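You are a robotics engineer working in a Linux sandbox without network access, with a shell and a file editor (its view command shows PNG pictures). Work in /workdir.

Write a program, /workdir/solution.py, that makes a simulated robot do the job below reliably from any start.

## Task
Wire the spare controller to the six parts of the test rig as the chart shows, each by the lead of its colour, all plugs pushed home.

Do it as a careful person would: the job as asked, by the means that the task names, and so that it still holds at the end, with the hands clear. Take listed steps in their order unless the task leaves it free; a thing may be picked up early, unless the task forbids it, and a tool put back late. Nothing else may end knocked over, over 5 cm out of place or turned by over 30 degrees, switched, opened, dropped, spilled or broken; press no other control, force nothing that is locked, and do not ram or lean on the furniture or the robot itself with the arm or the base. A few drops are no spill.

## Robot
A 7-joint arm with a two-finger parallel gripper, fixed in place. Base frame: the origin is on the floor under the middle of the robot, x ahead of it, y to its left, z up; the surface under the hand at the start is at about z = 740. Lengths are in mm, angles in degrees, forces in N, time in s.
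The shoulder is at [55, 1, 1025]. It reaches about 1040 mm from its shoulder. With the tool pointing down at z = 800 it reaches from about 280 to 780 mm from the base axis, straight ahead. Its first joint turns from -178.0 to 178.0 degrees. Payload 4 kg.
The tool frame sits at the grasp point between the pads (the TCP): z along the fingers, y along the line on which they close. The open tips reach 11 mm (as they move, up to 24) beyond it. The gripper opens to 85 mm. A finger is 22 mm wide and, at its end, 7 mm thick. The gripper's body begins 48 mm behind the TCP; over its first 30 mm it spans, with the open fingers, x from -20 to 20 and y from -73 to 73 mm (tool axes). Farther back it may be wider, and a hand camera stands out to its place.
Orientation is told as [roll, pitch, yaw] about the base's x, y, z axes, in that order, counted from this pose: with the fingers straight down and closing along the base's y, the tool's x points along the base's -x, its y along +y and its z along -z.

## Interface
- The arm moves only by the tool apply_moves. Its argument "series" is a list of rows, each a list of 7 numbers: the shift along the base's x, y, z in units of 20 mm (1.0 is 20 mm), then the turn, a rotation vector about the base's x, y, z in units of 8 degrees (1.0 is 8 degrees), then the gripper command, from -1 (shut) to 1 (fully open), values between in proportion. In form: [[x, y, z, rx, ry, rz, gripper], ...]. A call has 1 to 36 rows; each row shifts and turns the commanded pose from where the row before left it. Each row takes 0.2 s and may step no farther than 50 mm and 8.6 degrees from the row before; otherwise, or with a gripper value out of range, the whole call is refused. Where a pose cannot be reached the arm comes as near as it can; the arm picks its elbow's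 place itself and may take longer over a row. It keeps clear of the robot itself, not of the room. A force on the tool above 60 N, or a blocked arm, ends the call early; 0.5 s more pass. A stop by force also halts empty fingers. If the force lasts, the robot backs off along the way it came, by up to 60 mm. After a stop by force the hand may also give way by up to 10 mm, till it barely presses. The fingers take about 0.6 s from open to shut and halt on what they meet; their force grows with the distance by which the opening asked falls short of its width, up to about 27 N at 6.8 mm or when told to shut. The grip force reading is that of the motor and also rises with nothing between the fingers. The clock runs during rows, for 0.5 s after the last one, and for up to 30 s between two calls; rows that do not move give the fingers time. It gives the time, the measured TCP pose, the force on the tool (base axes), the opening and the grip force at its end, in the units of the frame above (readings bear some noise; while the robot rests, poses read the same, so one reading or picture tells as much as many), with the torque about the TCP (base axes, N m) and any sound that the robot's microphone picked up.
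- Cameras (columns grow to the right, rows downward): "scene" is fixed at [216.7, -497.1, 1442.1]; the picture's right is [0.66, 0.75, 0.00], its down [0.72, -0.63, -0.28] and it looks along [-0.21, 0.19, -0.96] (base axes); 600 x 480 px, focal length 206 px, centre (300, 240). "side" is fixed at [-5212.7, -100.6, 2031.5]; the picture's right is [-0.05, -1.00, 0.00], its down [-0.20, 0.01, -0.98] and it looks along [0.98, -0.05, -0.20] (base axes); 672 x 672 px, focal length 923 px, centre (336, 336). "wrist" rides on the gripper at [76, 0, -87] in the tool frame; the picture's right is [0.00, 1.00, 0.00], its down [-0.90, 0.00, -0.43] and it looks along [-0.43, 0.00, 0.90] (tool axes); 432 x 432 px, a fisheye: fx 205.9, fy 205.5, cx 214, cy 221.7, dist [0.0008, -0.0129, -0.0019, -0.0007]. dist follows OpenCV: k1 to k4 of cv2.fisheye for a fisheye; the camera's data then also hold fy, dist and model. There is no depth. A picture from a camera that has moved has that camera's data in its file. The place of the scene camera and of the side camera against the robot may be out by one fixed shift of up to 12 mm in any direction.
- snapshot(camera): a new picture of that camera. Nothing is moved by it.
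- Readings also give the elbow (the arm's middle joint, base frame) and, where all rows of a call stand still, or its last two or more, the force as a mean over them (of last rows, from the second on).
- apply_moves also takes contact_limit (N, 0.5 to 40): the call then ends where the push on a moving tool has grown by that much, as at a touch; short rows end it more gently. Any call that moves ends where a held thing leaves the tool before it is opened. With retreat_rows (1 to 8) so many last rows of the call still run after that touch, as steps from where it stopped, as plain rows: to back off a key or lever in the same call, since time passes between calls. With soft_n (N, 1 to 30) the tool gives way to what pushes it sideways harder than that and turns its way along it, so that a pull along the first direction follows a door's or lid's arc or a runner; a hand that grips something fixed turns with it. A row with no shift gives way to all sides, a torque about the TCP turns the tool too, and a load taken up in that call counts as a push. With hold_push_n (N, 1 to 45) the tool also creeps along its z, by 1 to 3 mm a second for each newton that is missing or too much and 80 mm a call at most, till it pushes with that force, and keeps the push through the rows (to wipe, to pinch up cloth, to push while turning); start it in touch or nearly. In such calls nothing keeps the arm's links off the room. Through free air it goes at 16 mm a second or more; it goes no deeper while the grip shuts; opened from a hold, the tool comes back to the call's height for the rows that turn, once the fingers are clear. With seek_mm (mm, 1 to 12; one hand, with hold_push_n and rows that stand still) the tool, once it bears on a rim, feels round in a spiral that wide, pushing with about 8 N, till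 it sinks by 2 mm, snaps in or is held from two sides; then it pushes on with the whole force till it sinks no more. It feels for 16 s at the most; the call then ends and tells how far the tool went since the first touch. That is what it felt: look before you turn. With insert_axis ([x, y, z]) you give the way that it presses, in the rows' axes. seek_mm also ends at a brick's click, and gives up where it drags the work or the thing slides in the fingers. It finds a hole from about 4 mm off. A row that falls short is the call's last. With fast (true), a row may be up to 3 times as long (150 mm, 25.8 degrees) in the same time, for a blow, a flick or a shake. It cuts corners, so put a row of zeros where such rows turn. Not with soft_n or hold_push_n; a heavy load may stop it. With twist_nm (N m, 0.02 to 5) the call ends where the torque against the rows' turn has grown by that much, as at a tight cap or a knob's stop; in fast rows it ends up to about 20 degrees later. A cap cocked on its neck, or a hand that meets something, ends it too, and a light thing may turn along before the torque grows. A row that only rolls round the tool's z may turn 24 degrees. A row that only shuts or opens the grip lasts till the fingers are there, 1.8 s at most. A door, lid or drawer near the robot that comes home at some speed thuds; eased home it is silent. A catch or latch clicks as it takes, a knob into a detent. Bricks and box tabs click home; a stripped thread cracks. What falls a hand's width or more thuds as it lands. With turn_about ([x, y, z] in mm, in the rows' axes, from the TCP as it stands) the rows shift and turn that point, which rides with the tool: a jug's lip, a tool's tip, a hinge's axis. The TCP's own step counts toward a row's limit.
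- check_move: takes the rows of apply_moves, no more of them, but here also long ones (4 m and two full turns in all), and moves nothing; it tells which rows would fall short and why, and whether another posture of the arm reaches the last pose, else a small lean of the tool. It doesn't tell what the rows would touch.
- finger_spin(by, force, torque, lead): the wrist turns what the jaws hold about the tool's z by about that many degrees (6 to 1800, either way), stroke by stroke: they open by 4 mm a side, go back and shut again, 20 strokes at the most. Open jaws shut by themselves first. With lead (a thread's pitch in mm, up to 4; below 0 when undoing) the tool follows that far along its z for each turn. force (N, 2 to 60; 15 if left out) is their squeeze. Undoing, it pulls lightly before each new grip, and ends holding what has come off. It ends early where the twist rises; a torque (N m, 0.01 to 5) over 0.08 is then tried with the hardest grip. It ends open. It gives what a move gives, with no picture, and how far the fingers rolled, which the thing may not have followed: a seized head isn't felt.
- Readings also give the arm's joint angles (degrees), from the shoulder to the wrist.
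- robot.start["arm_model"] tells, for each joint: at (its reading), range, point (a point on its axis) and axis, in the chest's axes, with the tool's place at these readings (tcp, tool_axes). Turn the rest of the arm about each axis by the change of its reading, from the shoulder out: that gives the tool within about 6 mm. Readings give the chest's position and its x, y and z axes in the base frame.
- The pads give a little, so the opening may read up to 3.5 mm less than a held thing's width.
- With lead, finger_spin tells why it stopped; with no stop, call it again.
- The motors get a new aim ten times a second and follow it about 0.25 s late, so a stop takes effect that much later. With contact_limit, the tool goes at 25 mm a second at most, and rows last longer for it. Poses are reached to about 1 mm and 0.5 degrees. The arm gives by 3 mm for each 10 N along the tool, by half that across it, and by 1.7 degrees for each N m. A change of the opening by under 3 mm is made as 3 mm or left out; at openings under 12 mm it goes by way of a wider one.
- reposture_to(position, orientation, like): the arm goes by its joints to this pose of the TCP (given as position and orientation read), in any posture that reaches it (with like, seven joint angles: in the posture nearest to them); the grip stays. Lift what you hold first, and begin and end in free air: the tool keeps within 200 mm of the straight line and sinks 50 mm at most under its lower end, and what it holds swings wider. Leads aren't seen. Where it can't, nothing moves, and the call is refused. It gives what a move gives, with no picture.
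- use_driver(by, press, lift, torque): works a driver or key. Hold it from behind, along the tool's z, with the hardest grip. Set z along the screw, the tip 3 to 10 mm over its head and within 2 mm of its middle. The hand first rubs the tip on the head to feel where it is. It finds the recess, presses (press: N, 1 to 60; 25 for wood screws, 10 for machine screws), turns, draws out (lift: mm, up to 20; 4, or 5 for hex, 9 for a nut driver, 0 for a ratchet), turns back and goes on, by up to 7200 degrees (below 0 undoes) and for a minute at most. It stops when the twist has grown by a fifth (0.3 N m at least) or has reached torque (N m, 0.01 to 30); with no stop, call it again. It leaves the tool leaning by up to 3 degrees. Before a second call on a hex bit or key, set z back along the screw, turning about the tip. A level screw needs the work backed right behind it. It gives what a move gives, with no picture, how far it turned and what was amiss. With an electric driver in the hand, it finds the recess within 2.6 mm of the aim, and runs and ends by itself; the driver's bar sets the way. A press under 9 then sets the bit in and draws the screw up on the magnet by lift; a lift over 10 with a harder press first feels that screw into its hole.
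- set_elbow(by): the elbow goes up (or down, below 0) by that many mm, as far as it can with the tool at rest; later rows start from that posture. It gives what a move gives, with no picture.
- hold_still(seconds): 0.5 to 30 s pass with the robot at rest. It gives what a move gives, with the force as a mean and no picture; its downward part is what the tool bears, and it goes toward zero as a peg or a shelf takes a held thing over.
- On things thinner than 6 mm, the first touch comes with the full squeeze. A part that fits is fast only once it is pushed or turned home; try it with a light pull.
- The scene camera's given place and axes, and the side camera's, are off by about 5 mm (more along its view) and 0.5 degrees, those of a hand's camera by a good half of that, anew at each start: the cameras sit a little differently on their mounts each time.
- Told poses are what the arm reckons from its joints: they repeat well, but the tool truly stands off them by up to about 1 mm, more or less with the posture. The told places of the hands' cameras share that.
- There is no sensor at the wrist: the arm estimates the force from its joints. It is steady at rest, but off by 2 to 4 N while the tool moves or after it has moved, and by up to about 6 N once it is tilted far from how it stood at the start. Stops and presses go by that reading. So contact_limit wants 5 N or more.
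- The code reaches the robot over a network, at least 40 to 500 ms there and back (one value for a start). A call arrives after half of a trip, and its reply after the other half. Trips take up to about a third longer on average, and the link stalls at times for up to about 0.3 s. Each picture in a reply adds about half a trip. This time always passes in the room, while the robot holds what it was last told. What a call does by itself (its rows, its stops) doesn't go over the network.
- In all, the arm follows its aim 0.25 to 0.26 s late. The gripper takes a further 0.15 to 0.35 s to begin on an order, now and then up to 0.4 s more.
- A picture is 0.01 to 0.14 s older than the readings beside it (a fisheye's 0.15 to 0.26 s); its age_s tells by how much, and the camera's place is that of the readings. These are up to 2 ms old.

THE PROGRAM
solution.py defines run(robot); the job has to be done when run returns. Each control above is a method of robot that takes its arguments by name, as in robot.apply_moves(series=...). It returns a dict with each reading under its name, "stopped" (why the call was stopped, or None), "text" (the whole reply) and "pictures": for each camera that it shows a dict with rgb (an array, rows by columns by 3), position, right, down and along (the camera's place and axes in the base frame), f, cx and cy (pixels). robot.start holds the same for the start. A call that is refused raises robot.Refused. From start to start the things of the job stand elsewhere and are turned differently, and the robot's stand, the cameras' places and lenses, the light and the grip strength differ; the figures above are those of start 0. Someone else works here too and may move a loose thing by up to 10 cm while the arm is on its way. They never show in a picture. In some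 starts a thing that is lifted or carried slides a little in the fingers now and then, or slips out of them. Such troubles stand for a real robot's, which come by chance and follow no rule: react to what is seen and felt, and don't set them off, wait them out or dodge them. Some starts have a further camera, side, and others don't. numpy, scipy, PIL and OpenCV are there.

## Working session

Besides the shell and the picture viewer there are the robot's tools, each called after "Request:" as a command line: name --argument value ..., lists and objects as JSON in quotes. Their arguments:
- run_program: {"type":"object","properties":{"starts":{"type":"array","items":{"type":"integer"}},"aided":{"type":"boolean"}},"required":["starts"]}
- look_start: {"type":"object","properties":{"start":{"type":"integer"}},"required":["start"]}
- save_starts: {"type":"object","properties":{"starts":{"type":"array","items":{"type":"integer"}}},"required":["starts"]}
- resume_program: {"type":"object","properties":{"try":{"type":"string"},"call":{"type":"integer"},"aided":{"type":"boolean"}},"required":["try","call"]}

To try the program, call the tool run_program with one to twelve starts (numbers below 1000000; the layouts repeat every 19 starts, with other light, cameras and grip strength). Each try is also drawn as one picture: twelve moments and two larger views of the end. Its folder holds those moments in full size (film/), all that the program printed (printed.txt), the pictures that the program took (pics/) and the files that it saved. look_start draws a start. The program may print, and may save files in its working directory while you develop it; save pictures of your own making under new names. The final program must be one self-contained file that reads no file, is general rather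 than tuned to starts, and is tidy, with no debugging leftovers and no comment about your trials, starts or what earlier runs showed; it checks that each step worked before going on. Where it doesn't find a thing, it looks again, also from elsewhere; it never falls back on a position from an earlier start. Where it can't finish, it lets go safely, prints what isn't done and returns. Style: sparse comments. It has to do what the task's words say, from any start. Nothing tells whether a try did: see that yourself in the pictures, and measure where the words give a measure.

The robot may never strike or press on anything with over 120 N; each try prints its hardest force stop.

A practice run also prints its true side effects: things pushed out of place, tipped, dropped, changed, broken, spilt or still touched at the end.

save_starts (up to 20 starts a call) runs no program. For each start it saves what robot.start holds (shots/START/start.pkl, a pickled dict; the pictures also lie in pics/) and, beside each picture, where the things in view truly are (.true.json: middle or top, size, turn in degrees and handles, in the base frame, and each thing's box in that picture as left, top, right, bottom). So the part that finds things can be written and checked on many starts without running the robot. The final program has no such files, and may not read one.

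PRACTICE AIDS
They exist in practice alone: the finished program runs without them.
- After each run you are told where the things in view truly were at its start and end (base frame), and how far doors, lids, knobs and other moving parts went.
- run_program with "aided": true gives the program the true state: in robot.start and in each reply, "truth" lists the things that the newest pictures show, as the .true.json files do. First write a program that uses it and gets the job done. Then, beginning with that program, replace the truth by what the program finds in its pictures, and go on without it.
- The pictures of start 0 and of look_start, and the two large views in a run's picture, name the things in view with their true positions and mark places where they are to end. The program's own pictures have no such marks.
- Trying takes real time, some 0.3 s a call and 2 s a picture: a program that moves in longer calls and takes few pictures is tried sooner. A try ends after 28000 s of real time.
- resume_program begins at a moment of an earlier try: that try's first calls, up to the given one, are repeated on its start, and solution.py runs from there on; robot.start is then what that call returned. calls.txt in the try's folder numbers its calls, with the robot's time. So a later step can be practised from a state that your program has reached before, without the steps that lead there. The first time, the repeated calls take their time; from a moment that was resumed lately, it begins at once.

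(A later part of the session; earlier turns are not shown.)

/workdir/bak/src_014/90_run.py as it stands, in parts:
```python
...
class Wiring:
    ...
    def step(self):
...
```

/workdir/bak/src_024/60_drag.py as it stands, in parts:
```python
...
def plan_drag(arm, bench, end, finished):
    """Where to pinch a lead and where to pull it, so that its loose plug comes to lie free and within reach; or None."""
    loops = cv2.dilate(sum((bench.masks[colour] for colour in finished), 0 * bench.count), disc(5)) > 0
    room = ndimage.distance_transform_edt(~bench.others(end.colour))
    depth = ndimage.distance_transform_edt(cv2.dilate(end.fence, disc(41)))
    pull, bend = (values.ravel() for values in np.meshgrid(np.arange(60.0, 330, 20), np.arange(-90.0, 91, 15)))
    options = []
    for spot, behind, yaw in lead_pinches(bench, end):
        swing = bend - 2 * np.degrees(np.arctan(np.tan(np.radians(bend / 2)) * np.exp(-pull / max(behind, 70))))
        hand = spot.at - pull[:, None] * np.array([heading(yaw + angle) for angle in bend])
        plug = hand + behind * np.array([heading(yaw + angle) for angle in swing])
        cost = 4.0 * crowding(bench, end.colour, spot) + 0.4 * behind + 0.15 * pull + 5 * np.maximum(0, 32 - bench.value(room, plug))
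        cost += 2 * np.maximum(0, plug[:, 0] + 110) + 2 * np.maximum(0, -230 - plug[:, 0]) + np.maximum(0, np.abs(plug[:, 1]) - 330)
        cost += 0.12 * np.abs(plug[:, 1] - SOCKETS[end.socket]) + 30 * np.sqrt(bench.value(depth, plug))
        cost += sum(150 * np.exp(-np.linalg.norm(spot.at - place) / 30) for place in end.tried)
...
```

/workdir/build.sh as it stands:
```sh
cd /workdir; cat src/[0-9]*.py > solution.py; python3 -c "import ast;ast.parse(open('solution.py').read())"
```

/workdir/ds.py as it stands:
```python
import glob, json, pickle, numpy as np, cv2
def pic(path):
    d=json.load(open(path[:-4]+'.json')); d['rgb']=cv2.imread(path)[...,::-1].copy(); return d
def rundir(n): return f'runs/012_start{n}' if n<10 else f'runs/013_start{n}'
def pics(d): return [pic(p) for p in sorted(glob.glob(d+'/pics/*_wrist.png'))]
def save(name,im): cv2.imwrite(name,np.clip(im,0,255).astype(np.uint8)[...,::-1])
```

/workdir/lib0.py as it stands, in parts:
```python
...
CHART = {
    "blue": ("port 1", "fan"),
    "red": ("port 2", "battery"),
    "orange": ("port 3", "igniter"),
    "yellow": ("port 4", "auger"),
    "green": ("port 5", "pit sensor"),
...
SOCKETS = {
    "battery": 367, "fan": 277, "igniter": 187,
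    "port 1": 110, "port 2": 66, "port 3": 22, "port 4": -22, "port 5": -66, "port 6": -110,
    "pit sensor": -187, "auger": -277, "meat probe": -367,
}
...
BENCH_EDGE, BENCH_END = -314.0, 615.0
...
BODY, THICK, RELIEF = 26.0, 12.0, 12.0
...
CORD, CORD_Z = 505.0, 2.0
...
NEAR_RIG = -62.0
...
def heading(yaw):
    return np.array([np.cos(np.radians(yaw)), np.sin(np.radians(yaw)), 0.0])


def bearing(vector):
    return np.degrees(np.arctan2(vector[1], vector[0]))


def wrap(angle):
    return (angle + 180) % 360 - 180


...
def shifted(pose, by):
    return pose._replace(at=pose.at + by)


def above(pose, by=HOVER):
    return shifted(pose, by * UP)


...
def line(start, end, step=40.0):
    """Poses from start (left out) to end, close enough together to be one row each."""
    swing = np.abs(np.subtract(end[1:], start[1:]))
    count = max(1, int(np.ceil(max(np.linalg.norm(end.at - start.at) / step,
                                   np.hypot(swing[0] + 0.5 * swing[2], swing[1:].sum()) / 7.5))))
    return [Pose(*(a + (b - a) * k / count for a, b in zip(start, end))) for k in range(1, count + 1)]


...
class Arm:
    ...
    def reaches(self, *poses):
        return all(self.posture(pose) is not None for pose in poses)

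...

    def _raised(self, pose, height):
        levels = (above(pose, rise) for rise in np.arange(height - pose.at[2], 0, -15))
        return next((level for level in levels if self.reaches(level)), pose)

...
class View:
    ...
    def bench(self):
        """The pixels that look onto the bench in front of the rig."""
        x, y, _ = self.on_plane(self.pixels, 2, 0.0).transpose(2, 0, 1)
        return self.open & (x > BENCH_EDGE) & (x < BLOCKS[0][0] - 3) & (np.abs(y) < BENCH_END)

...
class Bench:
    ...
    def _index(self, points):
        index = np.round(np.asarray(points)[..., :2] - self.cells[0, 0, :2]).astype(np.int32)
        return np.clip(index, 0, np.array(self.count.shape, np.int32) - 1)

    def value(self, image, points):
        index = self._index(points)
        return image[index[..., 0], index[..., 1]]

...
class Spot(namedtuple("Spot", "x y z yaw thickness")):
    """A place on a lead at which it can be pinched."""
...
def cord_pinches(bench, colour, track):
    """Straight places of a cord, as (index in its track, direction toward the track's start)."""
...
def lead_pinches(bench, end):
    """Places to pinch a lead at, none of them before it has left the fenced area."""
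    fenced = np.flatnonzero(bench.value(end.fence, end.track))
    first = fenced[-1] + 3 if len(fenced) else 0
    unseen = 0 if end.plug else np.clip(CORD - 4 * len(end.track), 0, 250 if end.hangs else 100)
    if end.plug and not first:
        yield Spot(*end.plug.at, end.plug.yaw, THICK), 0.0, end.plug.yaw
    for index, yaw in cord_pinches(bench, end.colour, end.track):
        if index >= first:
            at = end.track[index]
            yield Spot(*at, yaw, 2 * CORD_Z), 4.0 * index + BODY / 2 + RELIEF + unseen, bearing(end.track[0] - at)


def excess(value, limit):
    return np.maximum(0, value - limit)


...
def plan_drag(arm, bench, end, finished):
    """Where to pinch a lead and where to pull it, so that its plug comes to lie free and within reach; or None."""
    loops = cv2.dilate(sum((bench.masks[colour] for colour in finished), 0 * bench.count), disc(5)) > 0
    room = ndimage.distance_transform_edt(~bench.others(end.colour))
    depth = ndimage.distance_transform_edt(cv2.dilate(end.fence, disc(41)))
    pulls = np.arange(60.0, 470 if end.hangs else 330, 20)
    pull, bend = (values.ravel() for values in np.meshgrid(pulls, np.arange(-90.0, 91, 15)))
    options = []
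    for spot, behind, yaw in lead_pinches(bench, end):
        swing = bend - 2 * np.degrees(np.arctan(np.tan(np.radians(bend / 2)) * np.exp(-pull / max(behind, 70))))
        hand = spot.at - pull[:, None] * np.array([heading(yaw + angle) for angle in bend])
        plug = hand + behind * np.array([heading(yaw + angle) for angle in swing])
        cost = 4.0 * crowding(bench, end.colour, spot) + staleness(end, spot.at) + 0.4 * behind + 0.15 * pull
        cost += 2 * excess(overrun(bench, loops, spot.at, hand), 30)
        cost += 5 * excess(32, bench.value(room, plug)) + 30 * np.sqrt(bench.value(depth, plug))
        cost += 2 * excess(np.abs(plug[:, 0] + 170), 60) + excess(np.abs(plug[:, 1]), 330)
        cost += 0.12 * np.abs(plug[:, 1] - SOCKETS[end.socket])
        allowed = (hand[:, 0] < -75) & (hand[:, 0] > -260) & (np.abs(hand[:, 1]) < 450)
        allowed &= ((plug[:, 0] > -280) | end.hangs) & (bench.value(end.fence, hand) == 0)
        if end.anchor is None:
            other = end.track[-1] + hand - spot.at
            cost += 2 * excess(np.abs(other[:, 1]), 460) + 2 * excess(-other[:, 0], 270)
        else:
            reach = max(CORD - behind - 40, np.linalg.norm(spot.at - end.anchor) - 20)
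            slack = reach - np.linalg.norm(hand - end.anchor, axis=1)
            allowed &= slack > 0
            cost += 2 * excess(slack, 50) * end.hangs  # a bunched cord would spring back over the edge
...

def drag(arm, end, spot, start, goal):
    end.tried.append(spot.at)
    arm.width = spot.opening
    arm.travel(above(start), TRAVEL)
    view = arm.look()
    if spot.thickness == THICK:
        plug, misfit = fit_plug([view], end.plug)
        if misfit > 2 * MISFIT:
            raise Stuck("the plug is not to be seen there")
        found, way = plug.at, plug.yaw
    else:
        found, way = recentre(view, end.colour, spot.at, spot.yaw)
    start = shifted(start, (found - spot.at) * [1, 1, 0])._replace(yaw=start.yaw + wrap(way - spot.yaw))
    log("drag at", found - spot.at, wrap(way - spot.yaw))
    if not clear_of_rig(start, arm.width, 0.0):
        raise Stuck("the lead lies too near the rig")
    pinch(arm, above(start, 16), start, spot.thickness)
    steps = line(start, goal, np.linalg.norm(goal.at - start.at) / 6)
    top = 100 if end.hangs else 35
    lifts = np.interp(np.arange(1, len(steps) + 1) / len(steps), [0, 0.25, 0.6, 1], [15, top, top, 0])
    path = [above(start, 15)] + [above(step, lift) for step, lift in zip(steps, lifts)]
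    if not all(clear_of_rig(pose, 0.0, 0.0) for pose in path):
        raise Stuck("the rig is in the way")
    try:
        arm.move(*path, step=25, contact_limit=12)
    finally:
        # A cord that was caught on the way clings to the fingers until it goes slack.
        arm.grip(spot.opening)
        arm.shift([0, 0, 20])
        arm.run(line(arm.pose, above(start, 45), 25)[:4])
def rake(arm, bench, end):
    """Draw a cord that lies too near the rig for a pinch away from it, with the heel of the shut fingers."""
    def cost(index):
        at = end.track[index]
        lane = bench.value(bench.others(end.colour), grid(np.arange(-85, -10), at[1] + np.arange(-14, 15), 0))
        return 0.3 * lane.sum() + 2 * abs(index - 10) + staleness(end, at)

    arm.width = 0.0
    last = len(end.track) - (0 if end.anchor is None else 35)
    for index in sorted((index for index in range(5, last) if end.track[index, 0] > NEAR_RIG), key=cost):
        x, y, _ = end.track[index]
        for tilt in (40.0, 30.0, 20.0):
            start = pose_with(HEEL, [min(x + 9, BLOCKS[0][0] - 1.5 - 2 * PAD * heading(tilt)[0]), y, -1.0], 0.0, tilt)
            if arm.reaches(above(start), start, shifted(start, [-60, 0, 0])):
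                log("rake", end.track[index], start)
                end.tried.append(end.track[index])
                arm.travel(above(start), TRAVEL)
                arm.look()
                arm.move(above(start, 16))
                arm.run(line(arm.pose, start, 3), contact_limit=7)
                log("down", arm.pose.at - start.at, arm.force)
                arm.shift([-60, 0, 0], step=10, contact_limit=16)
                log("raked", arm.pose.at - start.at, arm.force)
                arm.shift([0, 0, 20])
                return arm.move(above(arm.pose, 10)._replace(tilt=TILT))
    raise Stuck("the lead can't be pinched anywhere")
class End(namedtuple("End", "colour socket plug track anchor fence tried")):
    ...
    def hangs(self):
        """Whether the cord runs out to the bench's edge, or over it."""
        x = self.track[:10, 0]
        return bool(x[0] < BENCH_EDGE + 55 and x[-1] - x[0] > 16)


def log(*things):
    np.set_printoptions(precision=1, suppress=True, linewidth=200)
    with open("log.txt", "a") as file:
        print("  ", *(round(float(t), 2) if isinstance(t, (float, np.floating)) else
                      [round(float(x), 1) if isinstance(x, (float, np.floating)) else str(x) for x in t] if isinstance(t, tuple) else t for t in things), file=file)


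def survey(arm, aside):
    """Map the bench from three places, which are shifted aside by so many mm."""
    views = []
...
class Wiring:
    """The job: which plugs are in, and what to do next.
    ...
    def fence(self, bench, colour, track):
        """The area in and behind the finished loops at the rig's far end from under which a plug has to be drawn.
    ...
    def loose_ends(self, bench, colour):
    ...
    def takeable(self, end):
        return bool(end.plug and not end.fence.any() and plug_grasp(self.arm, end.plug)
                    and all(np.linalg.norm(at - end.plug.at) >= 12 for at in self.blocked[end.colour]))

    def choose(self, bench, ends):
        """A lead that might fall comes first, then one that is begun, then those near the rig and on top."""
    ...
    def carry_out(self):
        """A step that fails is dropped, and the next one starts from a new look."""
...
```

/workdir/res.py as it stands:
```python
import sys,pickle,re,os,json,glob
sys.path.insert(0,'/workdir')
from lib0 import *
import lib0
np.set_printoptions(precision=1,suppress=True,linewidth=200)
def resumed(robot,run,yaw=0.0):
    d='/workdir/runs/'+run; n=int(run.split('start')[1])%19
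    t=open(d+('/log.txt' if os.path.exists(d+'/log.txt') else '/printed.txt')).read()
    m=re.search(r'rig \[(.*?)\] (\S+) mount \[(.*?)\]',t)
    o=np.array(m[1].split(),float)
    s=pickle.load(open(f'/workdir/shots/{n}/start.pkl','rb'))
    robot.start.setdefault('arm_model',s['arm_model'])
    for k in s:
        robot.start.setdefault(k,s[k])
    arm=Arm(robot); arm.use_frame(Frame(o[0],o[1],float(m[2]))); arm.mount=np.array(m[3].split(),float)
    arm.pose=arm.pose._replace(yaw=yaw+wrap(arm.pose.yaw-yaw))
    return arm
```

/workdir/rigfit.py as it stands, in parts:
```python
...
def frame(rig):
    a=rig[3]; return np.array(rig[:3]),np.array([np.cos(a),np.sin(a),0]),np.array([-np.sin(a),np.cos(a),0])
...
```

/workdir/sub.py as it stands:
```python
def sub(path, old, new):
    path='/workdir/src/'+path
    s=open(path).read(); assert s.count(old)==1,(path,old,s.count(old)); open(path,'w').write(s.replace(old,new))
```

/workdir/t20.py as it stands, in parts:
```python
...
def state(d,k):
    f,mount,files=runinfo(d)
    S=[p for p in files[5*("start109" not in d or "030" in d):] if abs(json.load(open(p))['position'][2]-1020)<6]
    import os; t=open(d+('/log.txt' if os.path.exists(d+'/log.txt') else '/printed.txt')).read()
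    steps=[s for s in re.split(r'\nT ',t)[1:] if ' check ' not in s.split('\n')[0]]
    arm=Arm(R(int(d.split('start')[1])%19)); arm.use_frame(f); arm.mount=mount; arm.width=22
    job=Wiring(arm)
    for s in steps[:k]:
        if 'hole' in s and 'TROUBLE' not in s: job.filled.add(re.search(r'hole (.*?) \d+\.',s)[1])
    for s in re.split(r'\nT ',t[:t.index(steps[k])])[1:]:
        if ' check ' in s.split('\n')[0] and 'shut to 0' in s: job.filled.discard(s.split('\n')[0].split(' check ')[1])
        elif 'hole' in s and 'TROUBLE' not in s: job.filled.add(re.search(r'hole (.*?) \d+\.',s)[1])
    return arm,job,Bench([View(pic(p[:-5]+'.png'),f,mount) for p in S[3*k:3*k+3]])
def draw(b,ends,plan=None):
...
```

View /workdir/v/a.png

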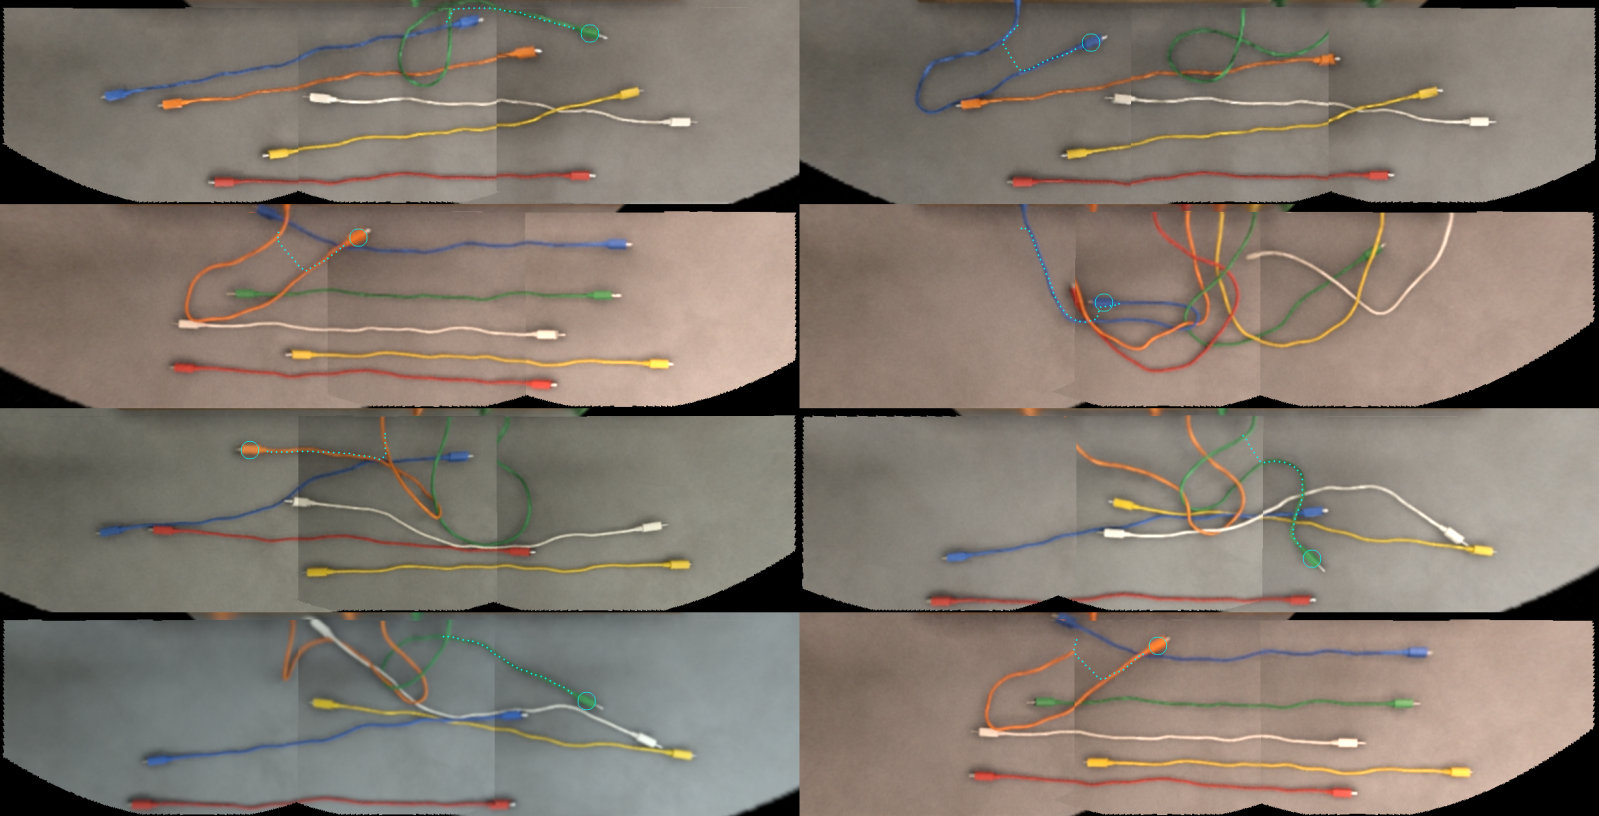

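```bash
cd /workdir; cp -r src bak/src_033; python3 - <<'EOF'
from sub import sub
sub('90_run.py','''        return bool(x[0] < BENCH_EDGE + 55 and x[-1] - x[0] > 16)
''','''        return bool(x[0] < BENCH_EDGE + 55 and x[-1] - x[0] > 16)

    @property
    def unseen(self):
        """How much cord there may be beyond the track's start."""
        return 0 if self.plug else np.clip(CORD - 4 * len(self.track), 0, 250 if self.hangs else 100)

    @property
    def free(self):
        """The track without its last stretch to a seated plug, where a pull would draw that plug."""
        return self.track if self.anchor is None else self.track[:-30]
''')
sub('60_drag.py','''    unseen = 0 if end.plug else np.clip(CORD - 4 * len(end.track), 0, 250 if end.hangs else 100)
''','')
sub('60_drag.py','''cord_pinches(bench, end.colour, end.track):
        if index >= first:
            at = end.track[index]
            yield Spot(*at, yaw, 2 * CORD_Z), 4.0 * index + BODY / 2 + RELIEF + unseen, bearing(end.track[0] - at)''',
'''cord_pinches(bench, end.colour, end.free):
        if index >= first:
            at = end.track[index]
            yield Spot(*at, yaw, 2 * CORD_Z), 4.0 * index + BODY / 2 + RELIEF + end.unseen, bearing(end.track[0] - at)''')
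sub('60_drag.py','''    pulls = np.arange(60.0, 470 if end.hangs else 330, 20)
    pull, bend = (values.ravel() for values in np.meshgrid(pulls, np.arange(-90.0, 91, 15)))
''','''    pull, bend = (values.ravel() for values in np.meshgrid(np.arange(60.0, 330, 20), np.arange(-90.0, 91, 15)))
''')
sub('60_drag.py','''        swing = bend - 2 * np.degrees(np.arctan(np.tan(np.radians(bend / 2)) * np.exp(-pull / max(behind, 70))))
        hand = spot.at - pull[:, None] * np.array([heading(yaw + angle) for angle in bend])
''','''        hand = spot.at - pull[:, None] * np.array([heading(yaw + angle) for angle in bend])
        if end.hangs:  # it is lifted clear and laid along the rig
            swing = wrap(np.copysign(90, (spot.at - hand if end.anchor is None else hand - end.anchor)[:, 1]) - yaw)
        else:
            swing = bend - 2 * np.degrees(np.arctan(np.tan(np.radians(bend / 2)) * np.exp(-pull / max(behind, 70))))
''')
sub('60_drag.py','''        cost += 0.12 * np.abs(plug[:, 1] - SOCKETS[end.socket])
''','''        cost += 0.12 * np.abs(plug[:, 1] - SOCKETS[end.socket])
        cost += end.hangs * (0.5 * np.abs(swing) + np.abs(hand[:, 0] + 150) + excess(140, pull))
''')
sub('60_drag.py','''        allowed &= ((plug[:, 0] > -280) | end.hangs) & (bench.value(end.fence, hand) == 0)''','''        allowed &= (plug[:, 0] > -280) & (bench.value(end.fence, hand) == 0)''')
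sub('60_drag.py','''def drag(arm, end, spot, start, goal):''','''def drag_path(arm, end, start, goal):
    """An arch from start to goal that gets no farther from a seated plug than its ends are."""
    steps = line(start, goal, np.linalg.norm(goal.at - start.at) / 6)
    top = 70 + 0.8 * end.unseen if end.hangs else 35
    lifts = np.interp(np.arange(1, len(steps) + 1) / len(steps), [0, 0.25, 0.6, 1], [15, top, top, 0])
    path = [arm.raised(step, step.at[2] + lift) for step, lift in zip(steps, lifts)]
    if end.anchor is not None:
        leash = max(np.linalg.norm(pose.at - end.anchor) for pose in (start, goal))
        path = [shifted(pose, (end.anchor - pose.at) * excess(1, leash / np.linalg.norm(pose.at - end.anchor)))
                for pose in path]
    return [above(start, 15), *path]


def drag(arm, end, spot, start, goal):''')
sub('60_drag.py','''    steps = line(start, goal, np.linalg.norm(goal.at - start.at) / 6)
    top = 100 if end.hangs else 35
    lifts = np.interp(np.arange(1, len(steps) + 1) / len(steps), [0, 0.25, 0.6, 1], [15, top, top, 0])
    path = [above(start, 15)] + [above(step, lift) for step, lift in zip(steps, lifts)]
''','''    path = drag_path(arm, end, start, goal)
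    log("path", [pose.at.round() for pose in path]) if end.hangs else None
''')
sub('60_drag.py','''    last = len(end.track) - (0 if end.anchor is None else 35)
    for index in sorted((index for index in range(5, last) if end.track[index, 0] > NEAR_RIG), key=cost):''','''    for index in sorted((index for index in range(5, len(end.free)) if end.track[index, 0] > NEAR_RIG), key=cost):''')
EOF
sed -i 's/_raised(/raised(/g' src/10_arm.py; grep -n "raised" src/*.py | head; sh build.sh; cp solution.py lib0.py; sed -i 's/files\[5\*("start109" not in d or "030" in d):\]/files[5*("shoulder" in open(d+"\/log.txt").read()):]/' t20.py
cat > t37.py <<'EOF'
from t20 import *
np.set_printoptions(precision=0,suppress=True,linewidth=200)
ims=[]
for d,k,fl in [('034_start109',0,{'meat probe','igniter'}),('034_start109',3,{'meat probe'}),('034_start109',4,{'meat probe'}),('034_start109',5,{'meat probe'}),('031_start109',3,{'meat probe'}),('031_start109',5,{'meat probe'}),('031_start109',8,{'meat probe'}),('030_start109',12,set()),('030_start109',17,set()),('030_start101',15,set()),('030_start101',17,set()),('030_start101',19,set())]:
    arm,job,b=state('runs/'+d,k); job.filled|=fl
    ends=[e for c in CHART for e in job.loose_ends(b,c)]
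    e=job.choose(b,ends); print(d,k,e.colour,e.socket,job.takeable(e),e.fence.any(),e.hangs,len(e.track),e.unseen)
    plan=None if job.takeable(e) else plan_drag(arm,b,e,job.finished)
    im=np.ascontiguousarray(draw(b,[e],plan)[::-1,::-1])
    if plan:
        path=drag_path(arm,e,plan[1],plan[2]); print('     ',[(*p.at.round().astype(int).tolist(),arm.reaches(p)) for p in path])
        t=heading(plan[2].yaw-plan[1].yaw+plan[0].yaw); P=lambda p:tuple(int(x) for x in b._index(p)[::-1])
        cv2.line(im,P(plan[2].at),P(plan[2].at+t*100),(0,0,0),2)
    ims.append(im[::-1,::-1])
save('v/a.png',cv2.resize(np.vstack([np.hstack(ims[i:i+2]) for i in range(0,len(ims),2)]),None,fx=0.6,fy=0.6,interpolation=cv2.INTER_AREA))
EOF
python3 t37.py | cut -c1-330
```

```text
src/10_arm.py:224:    def raised(self, pose, height):
src/10_arm.py:230:        start, end = self.raised(self.pose, height), self.raised(goal, height)
src/40_leads.py:22:def fit_plug(views, plug, raised=False):
src/40_leads.py:26:        return Plug(plug.colour, plug.at + [x, y, z * raised], plug.yaw + yaw, plug.pitch + pitch * raised)
src/60_drag.py:125:    path = [arm.raised(step, step.at[2] + lift) for step, lift in zip(steps, lifts)]
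034_start109 0 orange port 3 False False True 102 97.0
    drag plan 189 [-263.  -50.    2. -148.    4.] Pose(at=array([-263.,  -50.,   25.]), yaw=np.float64(-148.3859895387613), tilt=0.0, roll=0.0) Pose(at=array([-124.,  -67.,   29.]), yaw=np.float64(-96.33216066433562), tilt=0.0, roll=0.0) [-124. -245.    6.]
      [(-263, -50, 40, True), (-243, -52, 116, True), (-221, -52, 172, True), (-203, -57, 174, True), (-183, -60, 175, True), (-163, -62, 133, True), (-143, -65, 81, True), (-124, -67, 29, True)]
034_start109 3 orange port 3 False False True 50 250.0
    drag plan 355 [-189. -290.    2.  167.    4.] Pose(at=array([-189., -290.,   25.]), yaw=np.float64(-193.26380949513702), tilt=0.0, roll=0.0) Pose(at=array([-165.,   29.,   29.]), yaw=np.float64(-113.89053515754523), tilt=0.0, roll=0.0) [-165. -374.    6.]
      [(-189, -290, 40, True), (-187, -261, 133, True), (-185, -232, 226, True), (-183, -203, 296, True), (-180, -174, 296, True), (-178, -145, 297, True), (-176, -116, 297, True), (-174, -87, 273, True), (-171, -58, 212, True), (-169, -29, 151, True), (-167, 0, 90, True), (-165, 29, 29, True)]
034_start109 4 orange port 3 False False True 31 250.0
    drag plan 234 [-295.  121.    2. -155.    4.] Pose(at=array([-295.,  121.,   25.]), yaw=np.float64(-155.33924413829672), tilt=0.0, roll=0.0) Pose(at=array([-204.,  253.,   29.]), yaw=np.float64(-90.82810507757668), tilt=0.0, roll=0.0) [-204.  -38.    6.]
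      [(-295, 121, 40, True), (-285, 136, 153, True), (-275, 151, 267, True), (-265, 165, 296, True), (-255, 180, 297, True), (-245, 194, 297, True), (-235, 209, 253, True), (-225, 224, 178, True), (-215, 238, 104, True), (-204, 253, 29, True)]
034_start109 5 orange port 3 False False True 10 250.0
031_start109 3 orange port 3 False False True 75 205.0
    drag plan 352 [-187.  125.    2. -144.    4.] Pose(at=array([-187.,  125.,   25.]), yaw=np.float64(-144.27606550984459), tilt=0.0, roll=0.0) Pose(at=array([-134.,   97.,   29.]), yaw=np.float64(-71.94429375431892), tilt=0.0, roll=0.0) [-134. -261.    6.]
      [(-187, 125, 40, True), (-170, 128, 121, True), (-136, 139, 166, True), (-121, 143, 178, True), (-118, 141, 179, True), (-115, 139, 180, True), (-112, 137, 181, True), (-125, 124, 168, True), (-141, 106, 142, True), (-139, 100, 87, True), (-134, 97, 29, True)]
031_start109 5 orange port 3 False False True 70 225.0
    drag plan 374 [-208.  231.    2. -162.    4.] Pose(at=array([-208.,  231.,   25.]), yaw=np.float64(17.82135630056021), tilt=0.0, roll=0.0) Pose(at=array([-154.,  102.,   29.]), yaw=np.float64(114.9582325203406), tilt=0.0, roll=0.0) [-154. -244.    6.]
      [(-208, 231, 40, True), (-199, 221, 110, True), (-171, 207, 160, True), (-143, 197, 187, True), (-136, 190, 192, True), (-134, 184, 194, True), (-132, 177, 195, True), (-129, 171, 196, True), (-130, 164, 195, True), (-143, 152, 183, True), (-158, 136, 164, True), (-162, 122, 125, True), (-158, 112, 77, True), (-154, 102, 2
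031_start109 8 orange port 3 False False True 83 173.0
    drag plan 216 [-262.   68.    2.  168.    4.] Pose(at=array([-262.,   68.,   25.]), yaw=np.float64(-11.502496714408608), tilt=0.0, roll=0.0) Pose(at=array([-151.,   22.,   29.]), yaw=np.float64(86.24170161814925), tilt=0.0, roll=0.0) [-151. -224.    6.]
      [(-262, 68, 40, True), (-254, 65, 95, True), (-237, 67, 146, True), (-215, 73, 188, True), (-200, 75, 205, True), (-195, 71, 207, True), (-190, 67, 209, True), (-185, 63, 211, True), (-179, 59, 213, True), (-181, 48, 203, True), (-183, 35, 177, True), (-175, 32, 140, True), (-167, 29, 103, True), (-159, 25, 66, True), (-15
030_start109 12 orange port 3 False False True 125 5.0
    drag plan 162 [-238. -181.    2. -161.    4.] Pose(at=array([-239., -177.,   26.]), yaw=np.float64(18.690416805482243), tilt=0.0, roll=-8.0) Pose(at=array([-146., -143.,   29.]), yaw=np.float64(86.26026616948727), tilt=0.0, roll=0.0) [-146. -237.    6.]
      [(-239, -177, 41, True), (-230, -174, 65, True), (-221, -170, 89, True), (-211, -167, 101, True), (-202, -163, 102, True), (-192, -160, 102, True), (-183, -156, 102, True), (-174, -153, 84, True), (-164, -150, 66, True), (-155, -146, 48, True), (-146, -143, 29, True)]
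030_start109 17 orange port 3 False False True 39 250.0
    drag plan 253 [-231. -144.    2. -162.    4.] Pose(at=array([-231., -144.,   25.]), yaw=np.float64(-162.47989775409636), tilt=0.0, roll=0.0) Pose(at=array([-154.,   83.,   29.]), yaw=np.float64(-98.9082356985659), tilt=0.0, roll=0.0) [-154. -280.    6.]
      [(-231, -144, 40, True), (-222, -119, 153, True), (-214, -94, 267, True), (-205, -68, 296, True), (-197, -43, 297, True), (-188, -18, 297, True), (-180, 7, 253, True), (-171, 33, 178, True), (-163, 58, 104, True), (-154, 83, 29, True)]
030_start101 15 orange igniter False False True 80 185.0
    drag plan 283 [-218.  -56.    2. -123.    4.] Pose(at=array([-218.,  -56.,   25.]), yaw=np.float64(-122.92181321960736), tilt=0.0, roll=0.0) Pose(at=array([-148.,   16.,   29.]), yaw=np.float64(-93.86894897825589), tilt=0.0, roll=0.0) [-148. -306.    6.]
      [(-218, -56, 40, True), (-187, -36, 161, True), (-157, -19, 197, True), (-152, -11, 202, True), (-161, -6, 197, True), (-160, 4, 119, True), (-148, 16, 29, True)]
030_start101 17 orange igniter False False True 101 101.0
    drag plan 398 [-173.  -46.    2. -166.    4.] Pose(at=array([-173.,  -46.,   25.]), yaw=np.float64(-165.79035457034794), tilt=0.0, roll=0.0) Pose(at=array([-148.,    8.,   29.]), yaw=np.float64(-125.91355500503903), tilt=0.0, roll=0.0) [-148. -318.    6.]
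      [(-173, -46, 40, True), (-158, -32, 123, True), (-140, -18, 151, True), (-139, -12, 155, True), (-149, -8, 146, True), (-152, -1, 91, True), (-148, 8, 29, True)]
030_start101 19 orange igniter False False True 78 193.0
    drag plan 468 [-200.  -86.    2. -162.    4.] Pose(at=array([-200.,  -86.,   25.]), yaw=np.float64(-162.34157648468303), tilt=0.0, roll=0.0) Pose(at=array([-156.,  -46.,   29.]), yaw=np.float64(-84.77616794013872), tilt=0.0, roll=0.0) [-156. -344.    6.]
      [(-200, -86, 40, True), (-191, -79, 114, True), (-166, -62, 168, True), (-146, -48, 193, True), (-144, -46, 195, True), (-143, -44, 197, True), (-141, -42, 199, True), (-146, -44, 195, True), (-163, -54, 176, True), (-164, -53, 130, True), (-160, -49, 80, True), (-156, -46, 29, True)]
```

View /workdir/v/a.png

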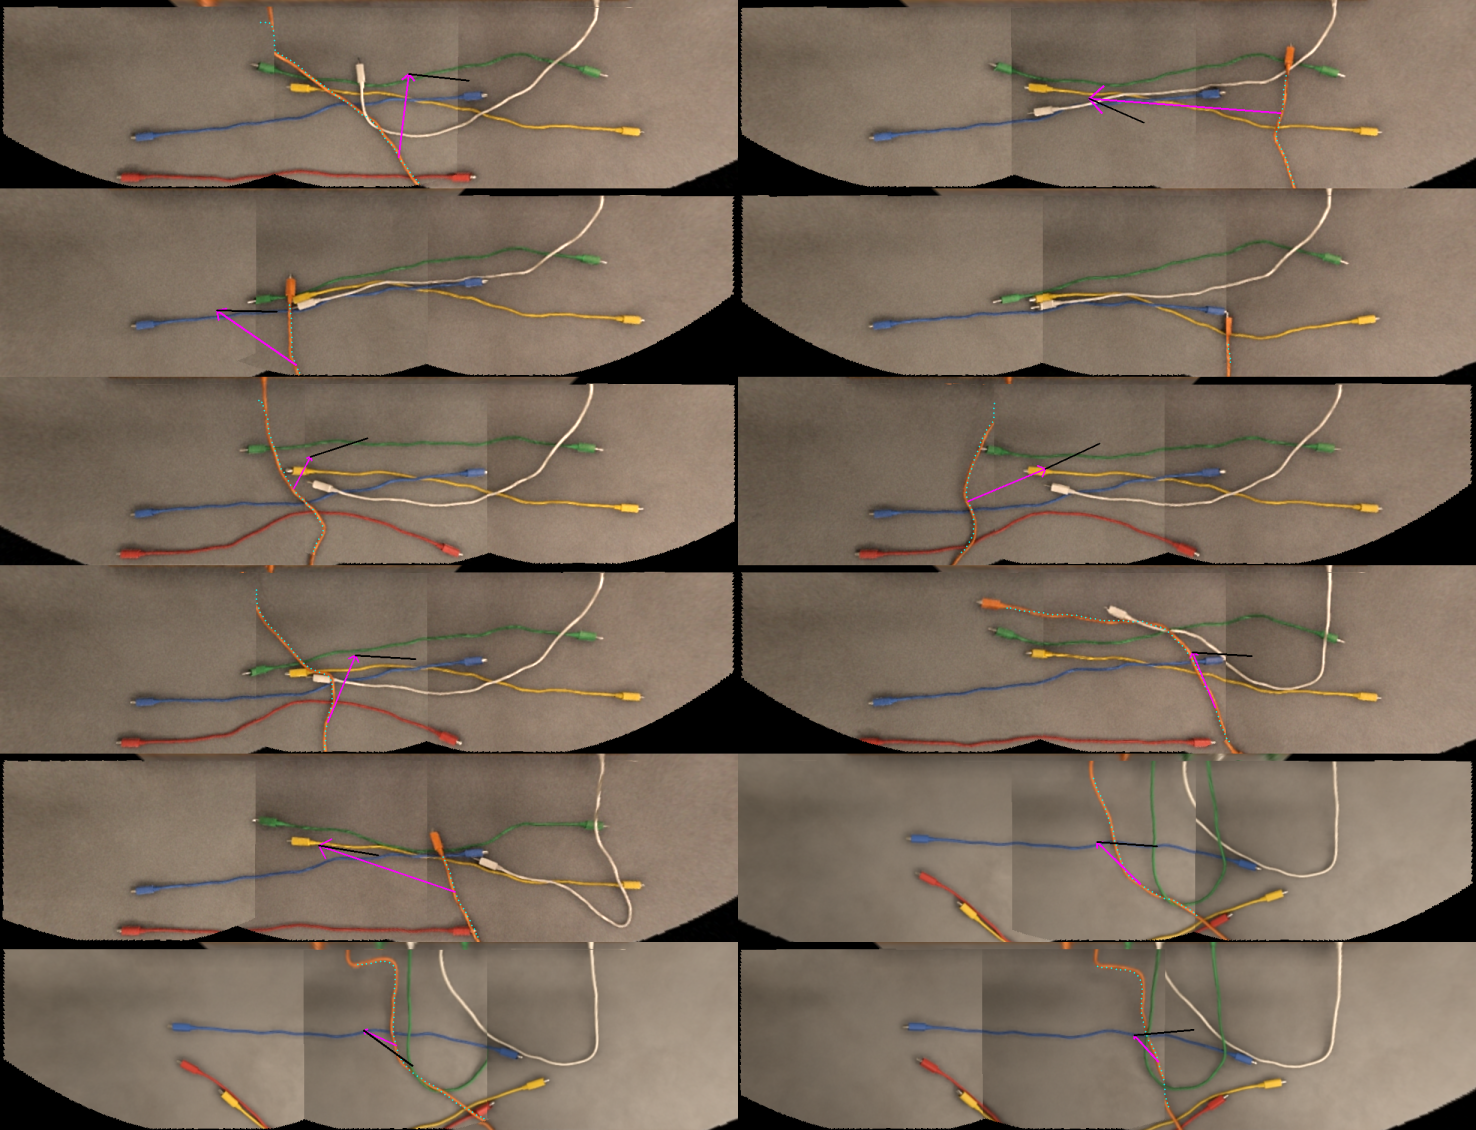

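```bash
cd /workdir; python3 - <<'EOF'
from sub import sub
sub('60_drag.py','''cost += end.hangs * (0.5 * np.abs(swing) + np.abs(hand[:, 0] + 150) + excess(140, pull))''','''cost += end.hangs * (2 * behind + 0.5 * np.abs(swing) + np.abs(hand[:, 0] + 150) + excess(140, pull))''')
EOF
sh build.sh; cp solution.py lib0.py; python3 t37.py | grep "drag plan" | sed 's/np.float64//g' | cut -c1-250
cat > solution.py <<'EOF'
import sys
sys.path.insert(0,'/workdir')
from res import *
def run(robot):
    arm=resumed(robot,'030_start109',0.0); arm.width=22
    log("rig",arm.frame.origin.round(1),round(arm.frame.yaw,2),"mount",arm.mount)
    lib0.MOST_STEPS=4
    job=Wiring(arm); job.filled={'meat probe','igniter'}
    job.carry_out()
    print(sorted(job.filled),len(job.checked))
EOF
```

```text
    drag plan 534 [-269.  -54.    2. -144.    4.] Pose(at=array([-269.,  -54.,   25.]), yaw=(-144.4269514043483), tilt=0.0, roll=0.0) Pose(at=array([-130.,  -70.,   29.]), yaw=(-93.00547192472703), tilt=0.0, roll=0.0) [-130. -240.    6.]
    drag plan 1161 [-189. -290.    2.  167.    4.] Pose(at=array([-189., -290.,   25.]), yaw=(-193.26380949513702), tilt=0.0, roll=0.0) Pose(at=array([-165.,   29.,   29.]), yaw=(-113.89053515754523), tilt=0.0, roll=0.0) [-165. -374.    6.]
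    drag plan 816 [-295.  121.    2. -155.    4.] Pose(at=array([-295.,  121.,   25.]), yaw=(-155.33924413829672), tilt=0.0, roll=0.0) Pose(at=array([-204.,  253.,   29.]), yaw=(-90.82810507757668), tilt=0.0, roll=0.0) [-204.  -38.    6.]
    drag plan 1068 [-187.  125.    2. -144.    4.] Pose(at=array([-187.,  125.,   25.]), yaw=(-144.27606550984459), tilt=0.0, roll=0.0) Pose(at=array([-134.,   97.,   29.]), yaw=(-71.94429375431892), tilt=0.0, roll=0.0) [-134. -261.    6.]
    drag plan 1066 [-208.  231.    2. -162.    4.] Pose(at=array([-208.,  231.,   25.]), yaw=(17.82135630056021), tilt=0.0, roll=0.0) Pose(at=array([-154.,  102.,   29.]), yaw=(114.9582325203406), tilt=0.0, roll=0.0) [-154. -244.    6.]
    drag plan 661 [-285.   72.    2.  178.    4.] Pose(at=array([-285.,   72.,   25.]), yaw=(-2.2219417065241487), tilt=0.0, roll=0.0) Pose(at=array([-138.,  -31.,   29.]), yaw=(93.02428646727958), tilt=0.0, roll=0.0) [-138. -253.    6.]
    drag plan 350 [-238. -181.    2. -161.    4.] Pose(at=array([-239., -177.,   26.]), yaw=(18.690416805482243), tilt=0.0, roll=-8.0) Pose(at=array([-146., -143.,   29.]), yaw=(86.26026616948727), tilt=0.0, roll=0.0) [-146. -237.    6.]
    drag plan 931 [-252. -153.    2. -149.    4.] Pose(at=array([-251., -156.,   26.]), yaw=(-149.47754358204187), tilt=0.0, roll=-8.0) Pose(at=array([-157.,   -1.,   29.]), yaw=(-87.461320695046), tilt=0.0, roll=0.0) [-157. -340.    6.]
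    drag plan 920 [-223.  -63.    2. -124.    4.] Pose(at=array([-223.,  -63.,   25.]), yaw=(-123.942793494156), tilt=0.0, roll=0.0) Pose(at=array([-154.,   10.,   29.]), yaw=(-95.37945882664835), tilt=0.0, roll=0.0) [-154. -304.    6.]
    drag plan 1016 [-255. -127.    2. -126.    4.] Pose(at=array([-252., -129.,   26.]), yaw=(-125.86823337108332), tilt=0.0, roll=-8.0) Pose(at=array([-157., -104.,   29.]), yaw=(-93.9521510456051), tilt=0.0, roll=0.0) [-157. -310.    6.]
    drag plan 1064 [-200.  -86.    2. -162.    4.] Pose(at=array([-200.,  -86.,   25.]), yaw=(-162.34157648468303), tilt=0.0, roll=0.0) Pose(at=array([-156.,  -46.,   29.]), yaw=(-84.77616794013872), tilt=0.0, roll=0.0) [-156. -344.    6.]
```

Request:
resume_program --try "031_start109" --call 280

```text
start 109: the program ran to its end; ended at 808 s after 96 calls; force stops 0; side effects: none; picture: runs/035_start109/film.png
truly, at the start (base frame, mm): blue lead middle [339.0, 388.0, 743.0]; blue plug middle [303.0, 661.0, 746.0], turned 178.0 degrees; blue plug middle [370.0, 115.0, 746.0], turned -135.0 degrees; red lead middle [235.0, 409.0, 743.0]; red plug middle [235.0, 685.0, 746.0], turned 143.0 degrees; red plug middle [234.0, 133.0, 746.0], turned 150.0 degrees; orange lead middle [493.0, 424.0, 743.0]; orange plug middle [497.0, 700.0, 746.0], turned 58.0 degrees; orange plug middle [489.0, 149.0, 746.0], turned 102.0 degrees; yellow lead middle [349.0, 132.0, 743.0]; yellow plug middle [388.0, 405.0, 746.0], turned 175.0 degrees; yellow plug middle [310.0, -141.0, 746.0], turned 77.0 degrees; green lead middle [446.0, 301.0, 743.0]; green plug middle [476.0, 577.0, 746.0], turned -17.0 degrees; green plug middle [417.0, 25.0, 746.0], turned -175.0 degrees; white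 lead middle [400.0, 218.0, 743.0]
truly, at the end (base frame, mm): blue lead middle [337.0, 388.0, 743.0]; blue plug middle [303.0, 662.0, 746.0], turned -147.0 degrees; blue plug middle [369.0, 115.0, 746.0], turned -40.0 degrees; red lead middle [235.0, 409.0, 743.0]; red plug middle [235.0, 685.0, 746.0], turned 141.0 degrees; red plug middle [234.0, 133.0, 746.0], turned 140.0 degrees; orange lead middle [295.0, 396.0, 717.0]; orange plug middle [515.0, 477.0, 785.0], turned -72.0 degrees; yellow lead middle [344.0, 130.0, 743.0]; yellow plug middle [381.0, 403.0, 746.0], turned 147.0 degrees; yellow plug middle [310.0, -143.0, 746.0], turned 150.0 degrees; green lead middle [413.0, 190.0, 743.0]; green plug middle [416.0, 466.0, 746.0], turned -2.0 degrees; green plug middle [408.0, -82.0, 746.0], turned 163.0 degrees; white lead middle [369.0, 115.0, 752.0]; white plug middle [356.0, 379.0, 746.0], turned -105.0 degrees
Planning anew: the hand met something.
Planning anew: the hand met something.
Planning anew: the plug is not to be seen there.
Planning anew: the hand met something.
['igniter', 'meat probe'] 0
```

```bash
cd /workdir; cut -c1-420 runs/035_start109/log.txt | sed 's/array//g'; python3 sv.py runs/035_start109 "[0,1,2,3]" 1.2; ls runs/035_start109/film
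```

```text
   rig [528.9 289.3 740. ] -0.1 mount [ 2.3  1.4  4.1 -0.3  0.1 -0.1]
   
T 615.5 orange port 3 None False  hidden ['orange HANGS']
   drag plan 534 [-269.5  -54.8    2.  -143.9    4. ] ['[-269.5  -54.8   24.6]', -143.9, 0.0, 0.0] ['[-130.4  -69.8   29.3]', -92.8, 0.0, 0.0] [-130.4 -239.8    6. ]
   drag at [ 1.2 -1.6  0. ] -10.0
   pinch 2.3 29.7 [-0.4  0.1  0.7] [1.4 1.9 0.2]
   path [([-268.,  -56.,   40.]), ([-253.,  -58.,   99.]), ([-237.,  -59.,  158.]), ([-222.,  -61.,  174.]), ([-207.,  -62.,  174.]), ([-192.,  -64.,  175.]), ([-176.,  -65.,  151.]), ([-161.,  -67.,  110.]), ([-146.,  -68.,   70.]), ([-130.,  -70.,   29.])]
   TROUBLE Stuck('the hand met something') None []
   
T 675.5 orange port 3 None False  hidden ['orange HANGS']
   drag plan 670 [-268.1  -23.5    2.  -153.8    4. ] ['[-268.1  -23.5   24.6]', -153.8, 0.0, 0.0] ['[-129.   -39.7   29.3]', -87.2, 0.0, 0.0] [-129.  -241.7    6. ]
   drag at [-0.9  1.8  0. ] 0.0
   pinch 2.3 29.7 [-0.4  1.   0.1] [3.7 2.3 1. ]
   path [([-269.,  -22.,   40.]), ([-253.,  -24.,  113.]), ([-230.,  -17.,  181.]), ([-215.,  -19.,  199.]), ([-203.,  -25.,  203.]), ([-191.,  -32.,  207.]), ([-176.,  -34.,  177.]), ([-160.,  -36.,  128.]), ([-145.,  -38.,   79.]), ([-129.,  -40.,   29.])]
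   TROUBLE Stuck('the hand met something') None []
   
T 732.4 orange port 3 ['orange', '[-148.8  102.4    6. ]', 51.4, 0.0] True  hidden []
   close ['orange', '[-146.7  104.    13.9]', 48.6, 10.7] 1.0
   TROUBLE Blocked('the plug is not to be seen there') None []
   
T 765.5 orange port 3 None False  hidden ['orange HANGS']
   drag plan 766 [-266.3   -2.5    2.  -150.5    4. ] ['[-266.3   -2.5   24.6]', -150.5, 0.0, 0.0] ['[-127.6  -21.6   29.3]', -82.6, 0.0, 0.0] [-127.6 -227.6    6. ]
   drag at [ 0.5 -0.9  0. ] 0.0
   pinch 2.3 30.1 [0.1 0.3 0.2] [ 1.6 -0.2  0. ]
   path [([-266.,   -3.,   40.]), ([-252.,   -5.,  105.]), ([-233.,   -2.,  166.]), ([-215.,    1.,  195.]), ([-206.,   -5.,  198.]), ([-195.,  -11.,  202.]), ([-183.,  -14.,  204.]), ([-169.,  -16.,  160.]), ([-155.,  -18.,  117.]), ([-141.,  -20.,   73.]), ([-128.,  -22.,   29.])]
   TROUBLE Stuck('the hand met something') None []
   SHORT 807.8 ["row 7 (row 7: the arm would meet the robot's body; short by 7.0 mm and 0.0 degrees)"] ['[-260.1   -3.3  136.8]', -147.7, 0.0, 0.0] [ 108.4   72.2  132.2  113.6  127.1 -117.5 -126.5]
00_602s.png
01_639s.png
02_639s.png
03_673s.png
04_673s.png
05_710s.png
06_710s.png
07_748s.png
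08_748s.png
09_789s.png
10_789s.png
11_808s.png
```

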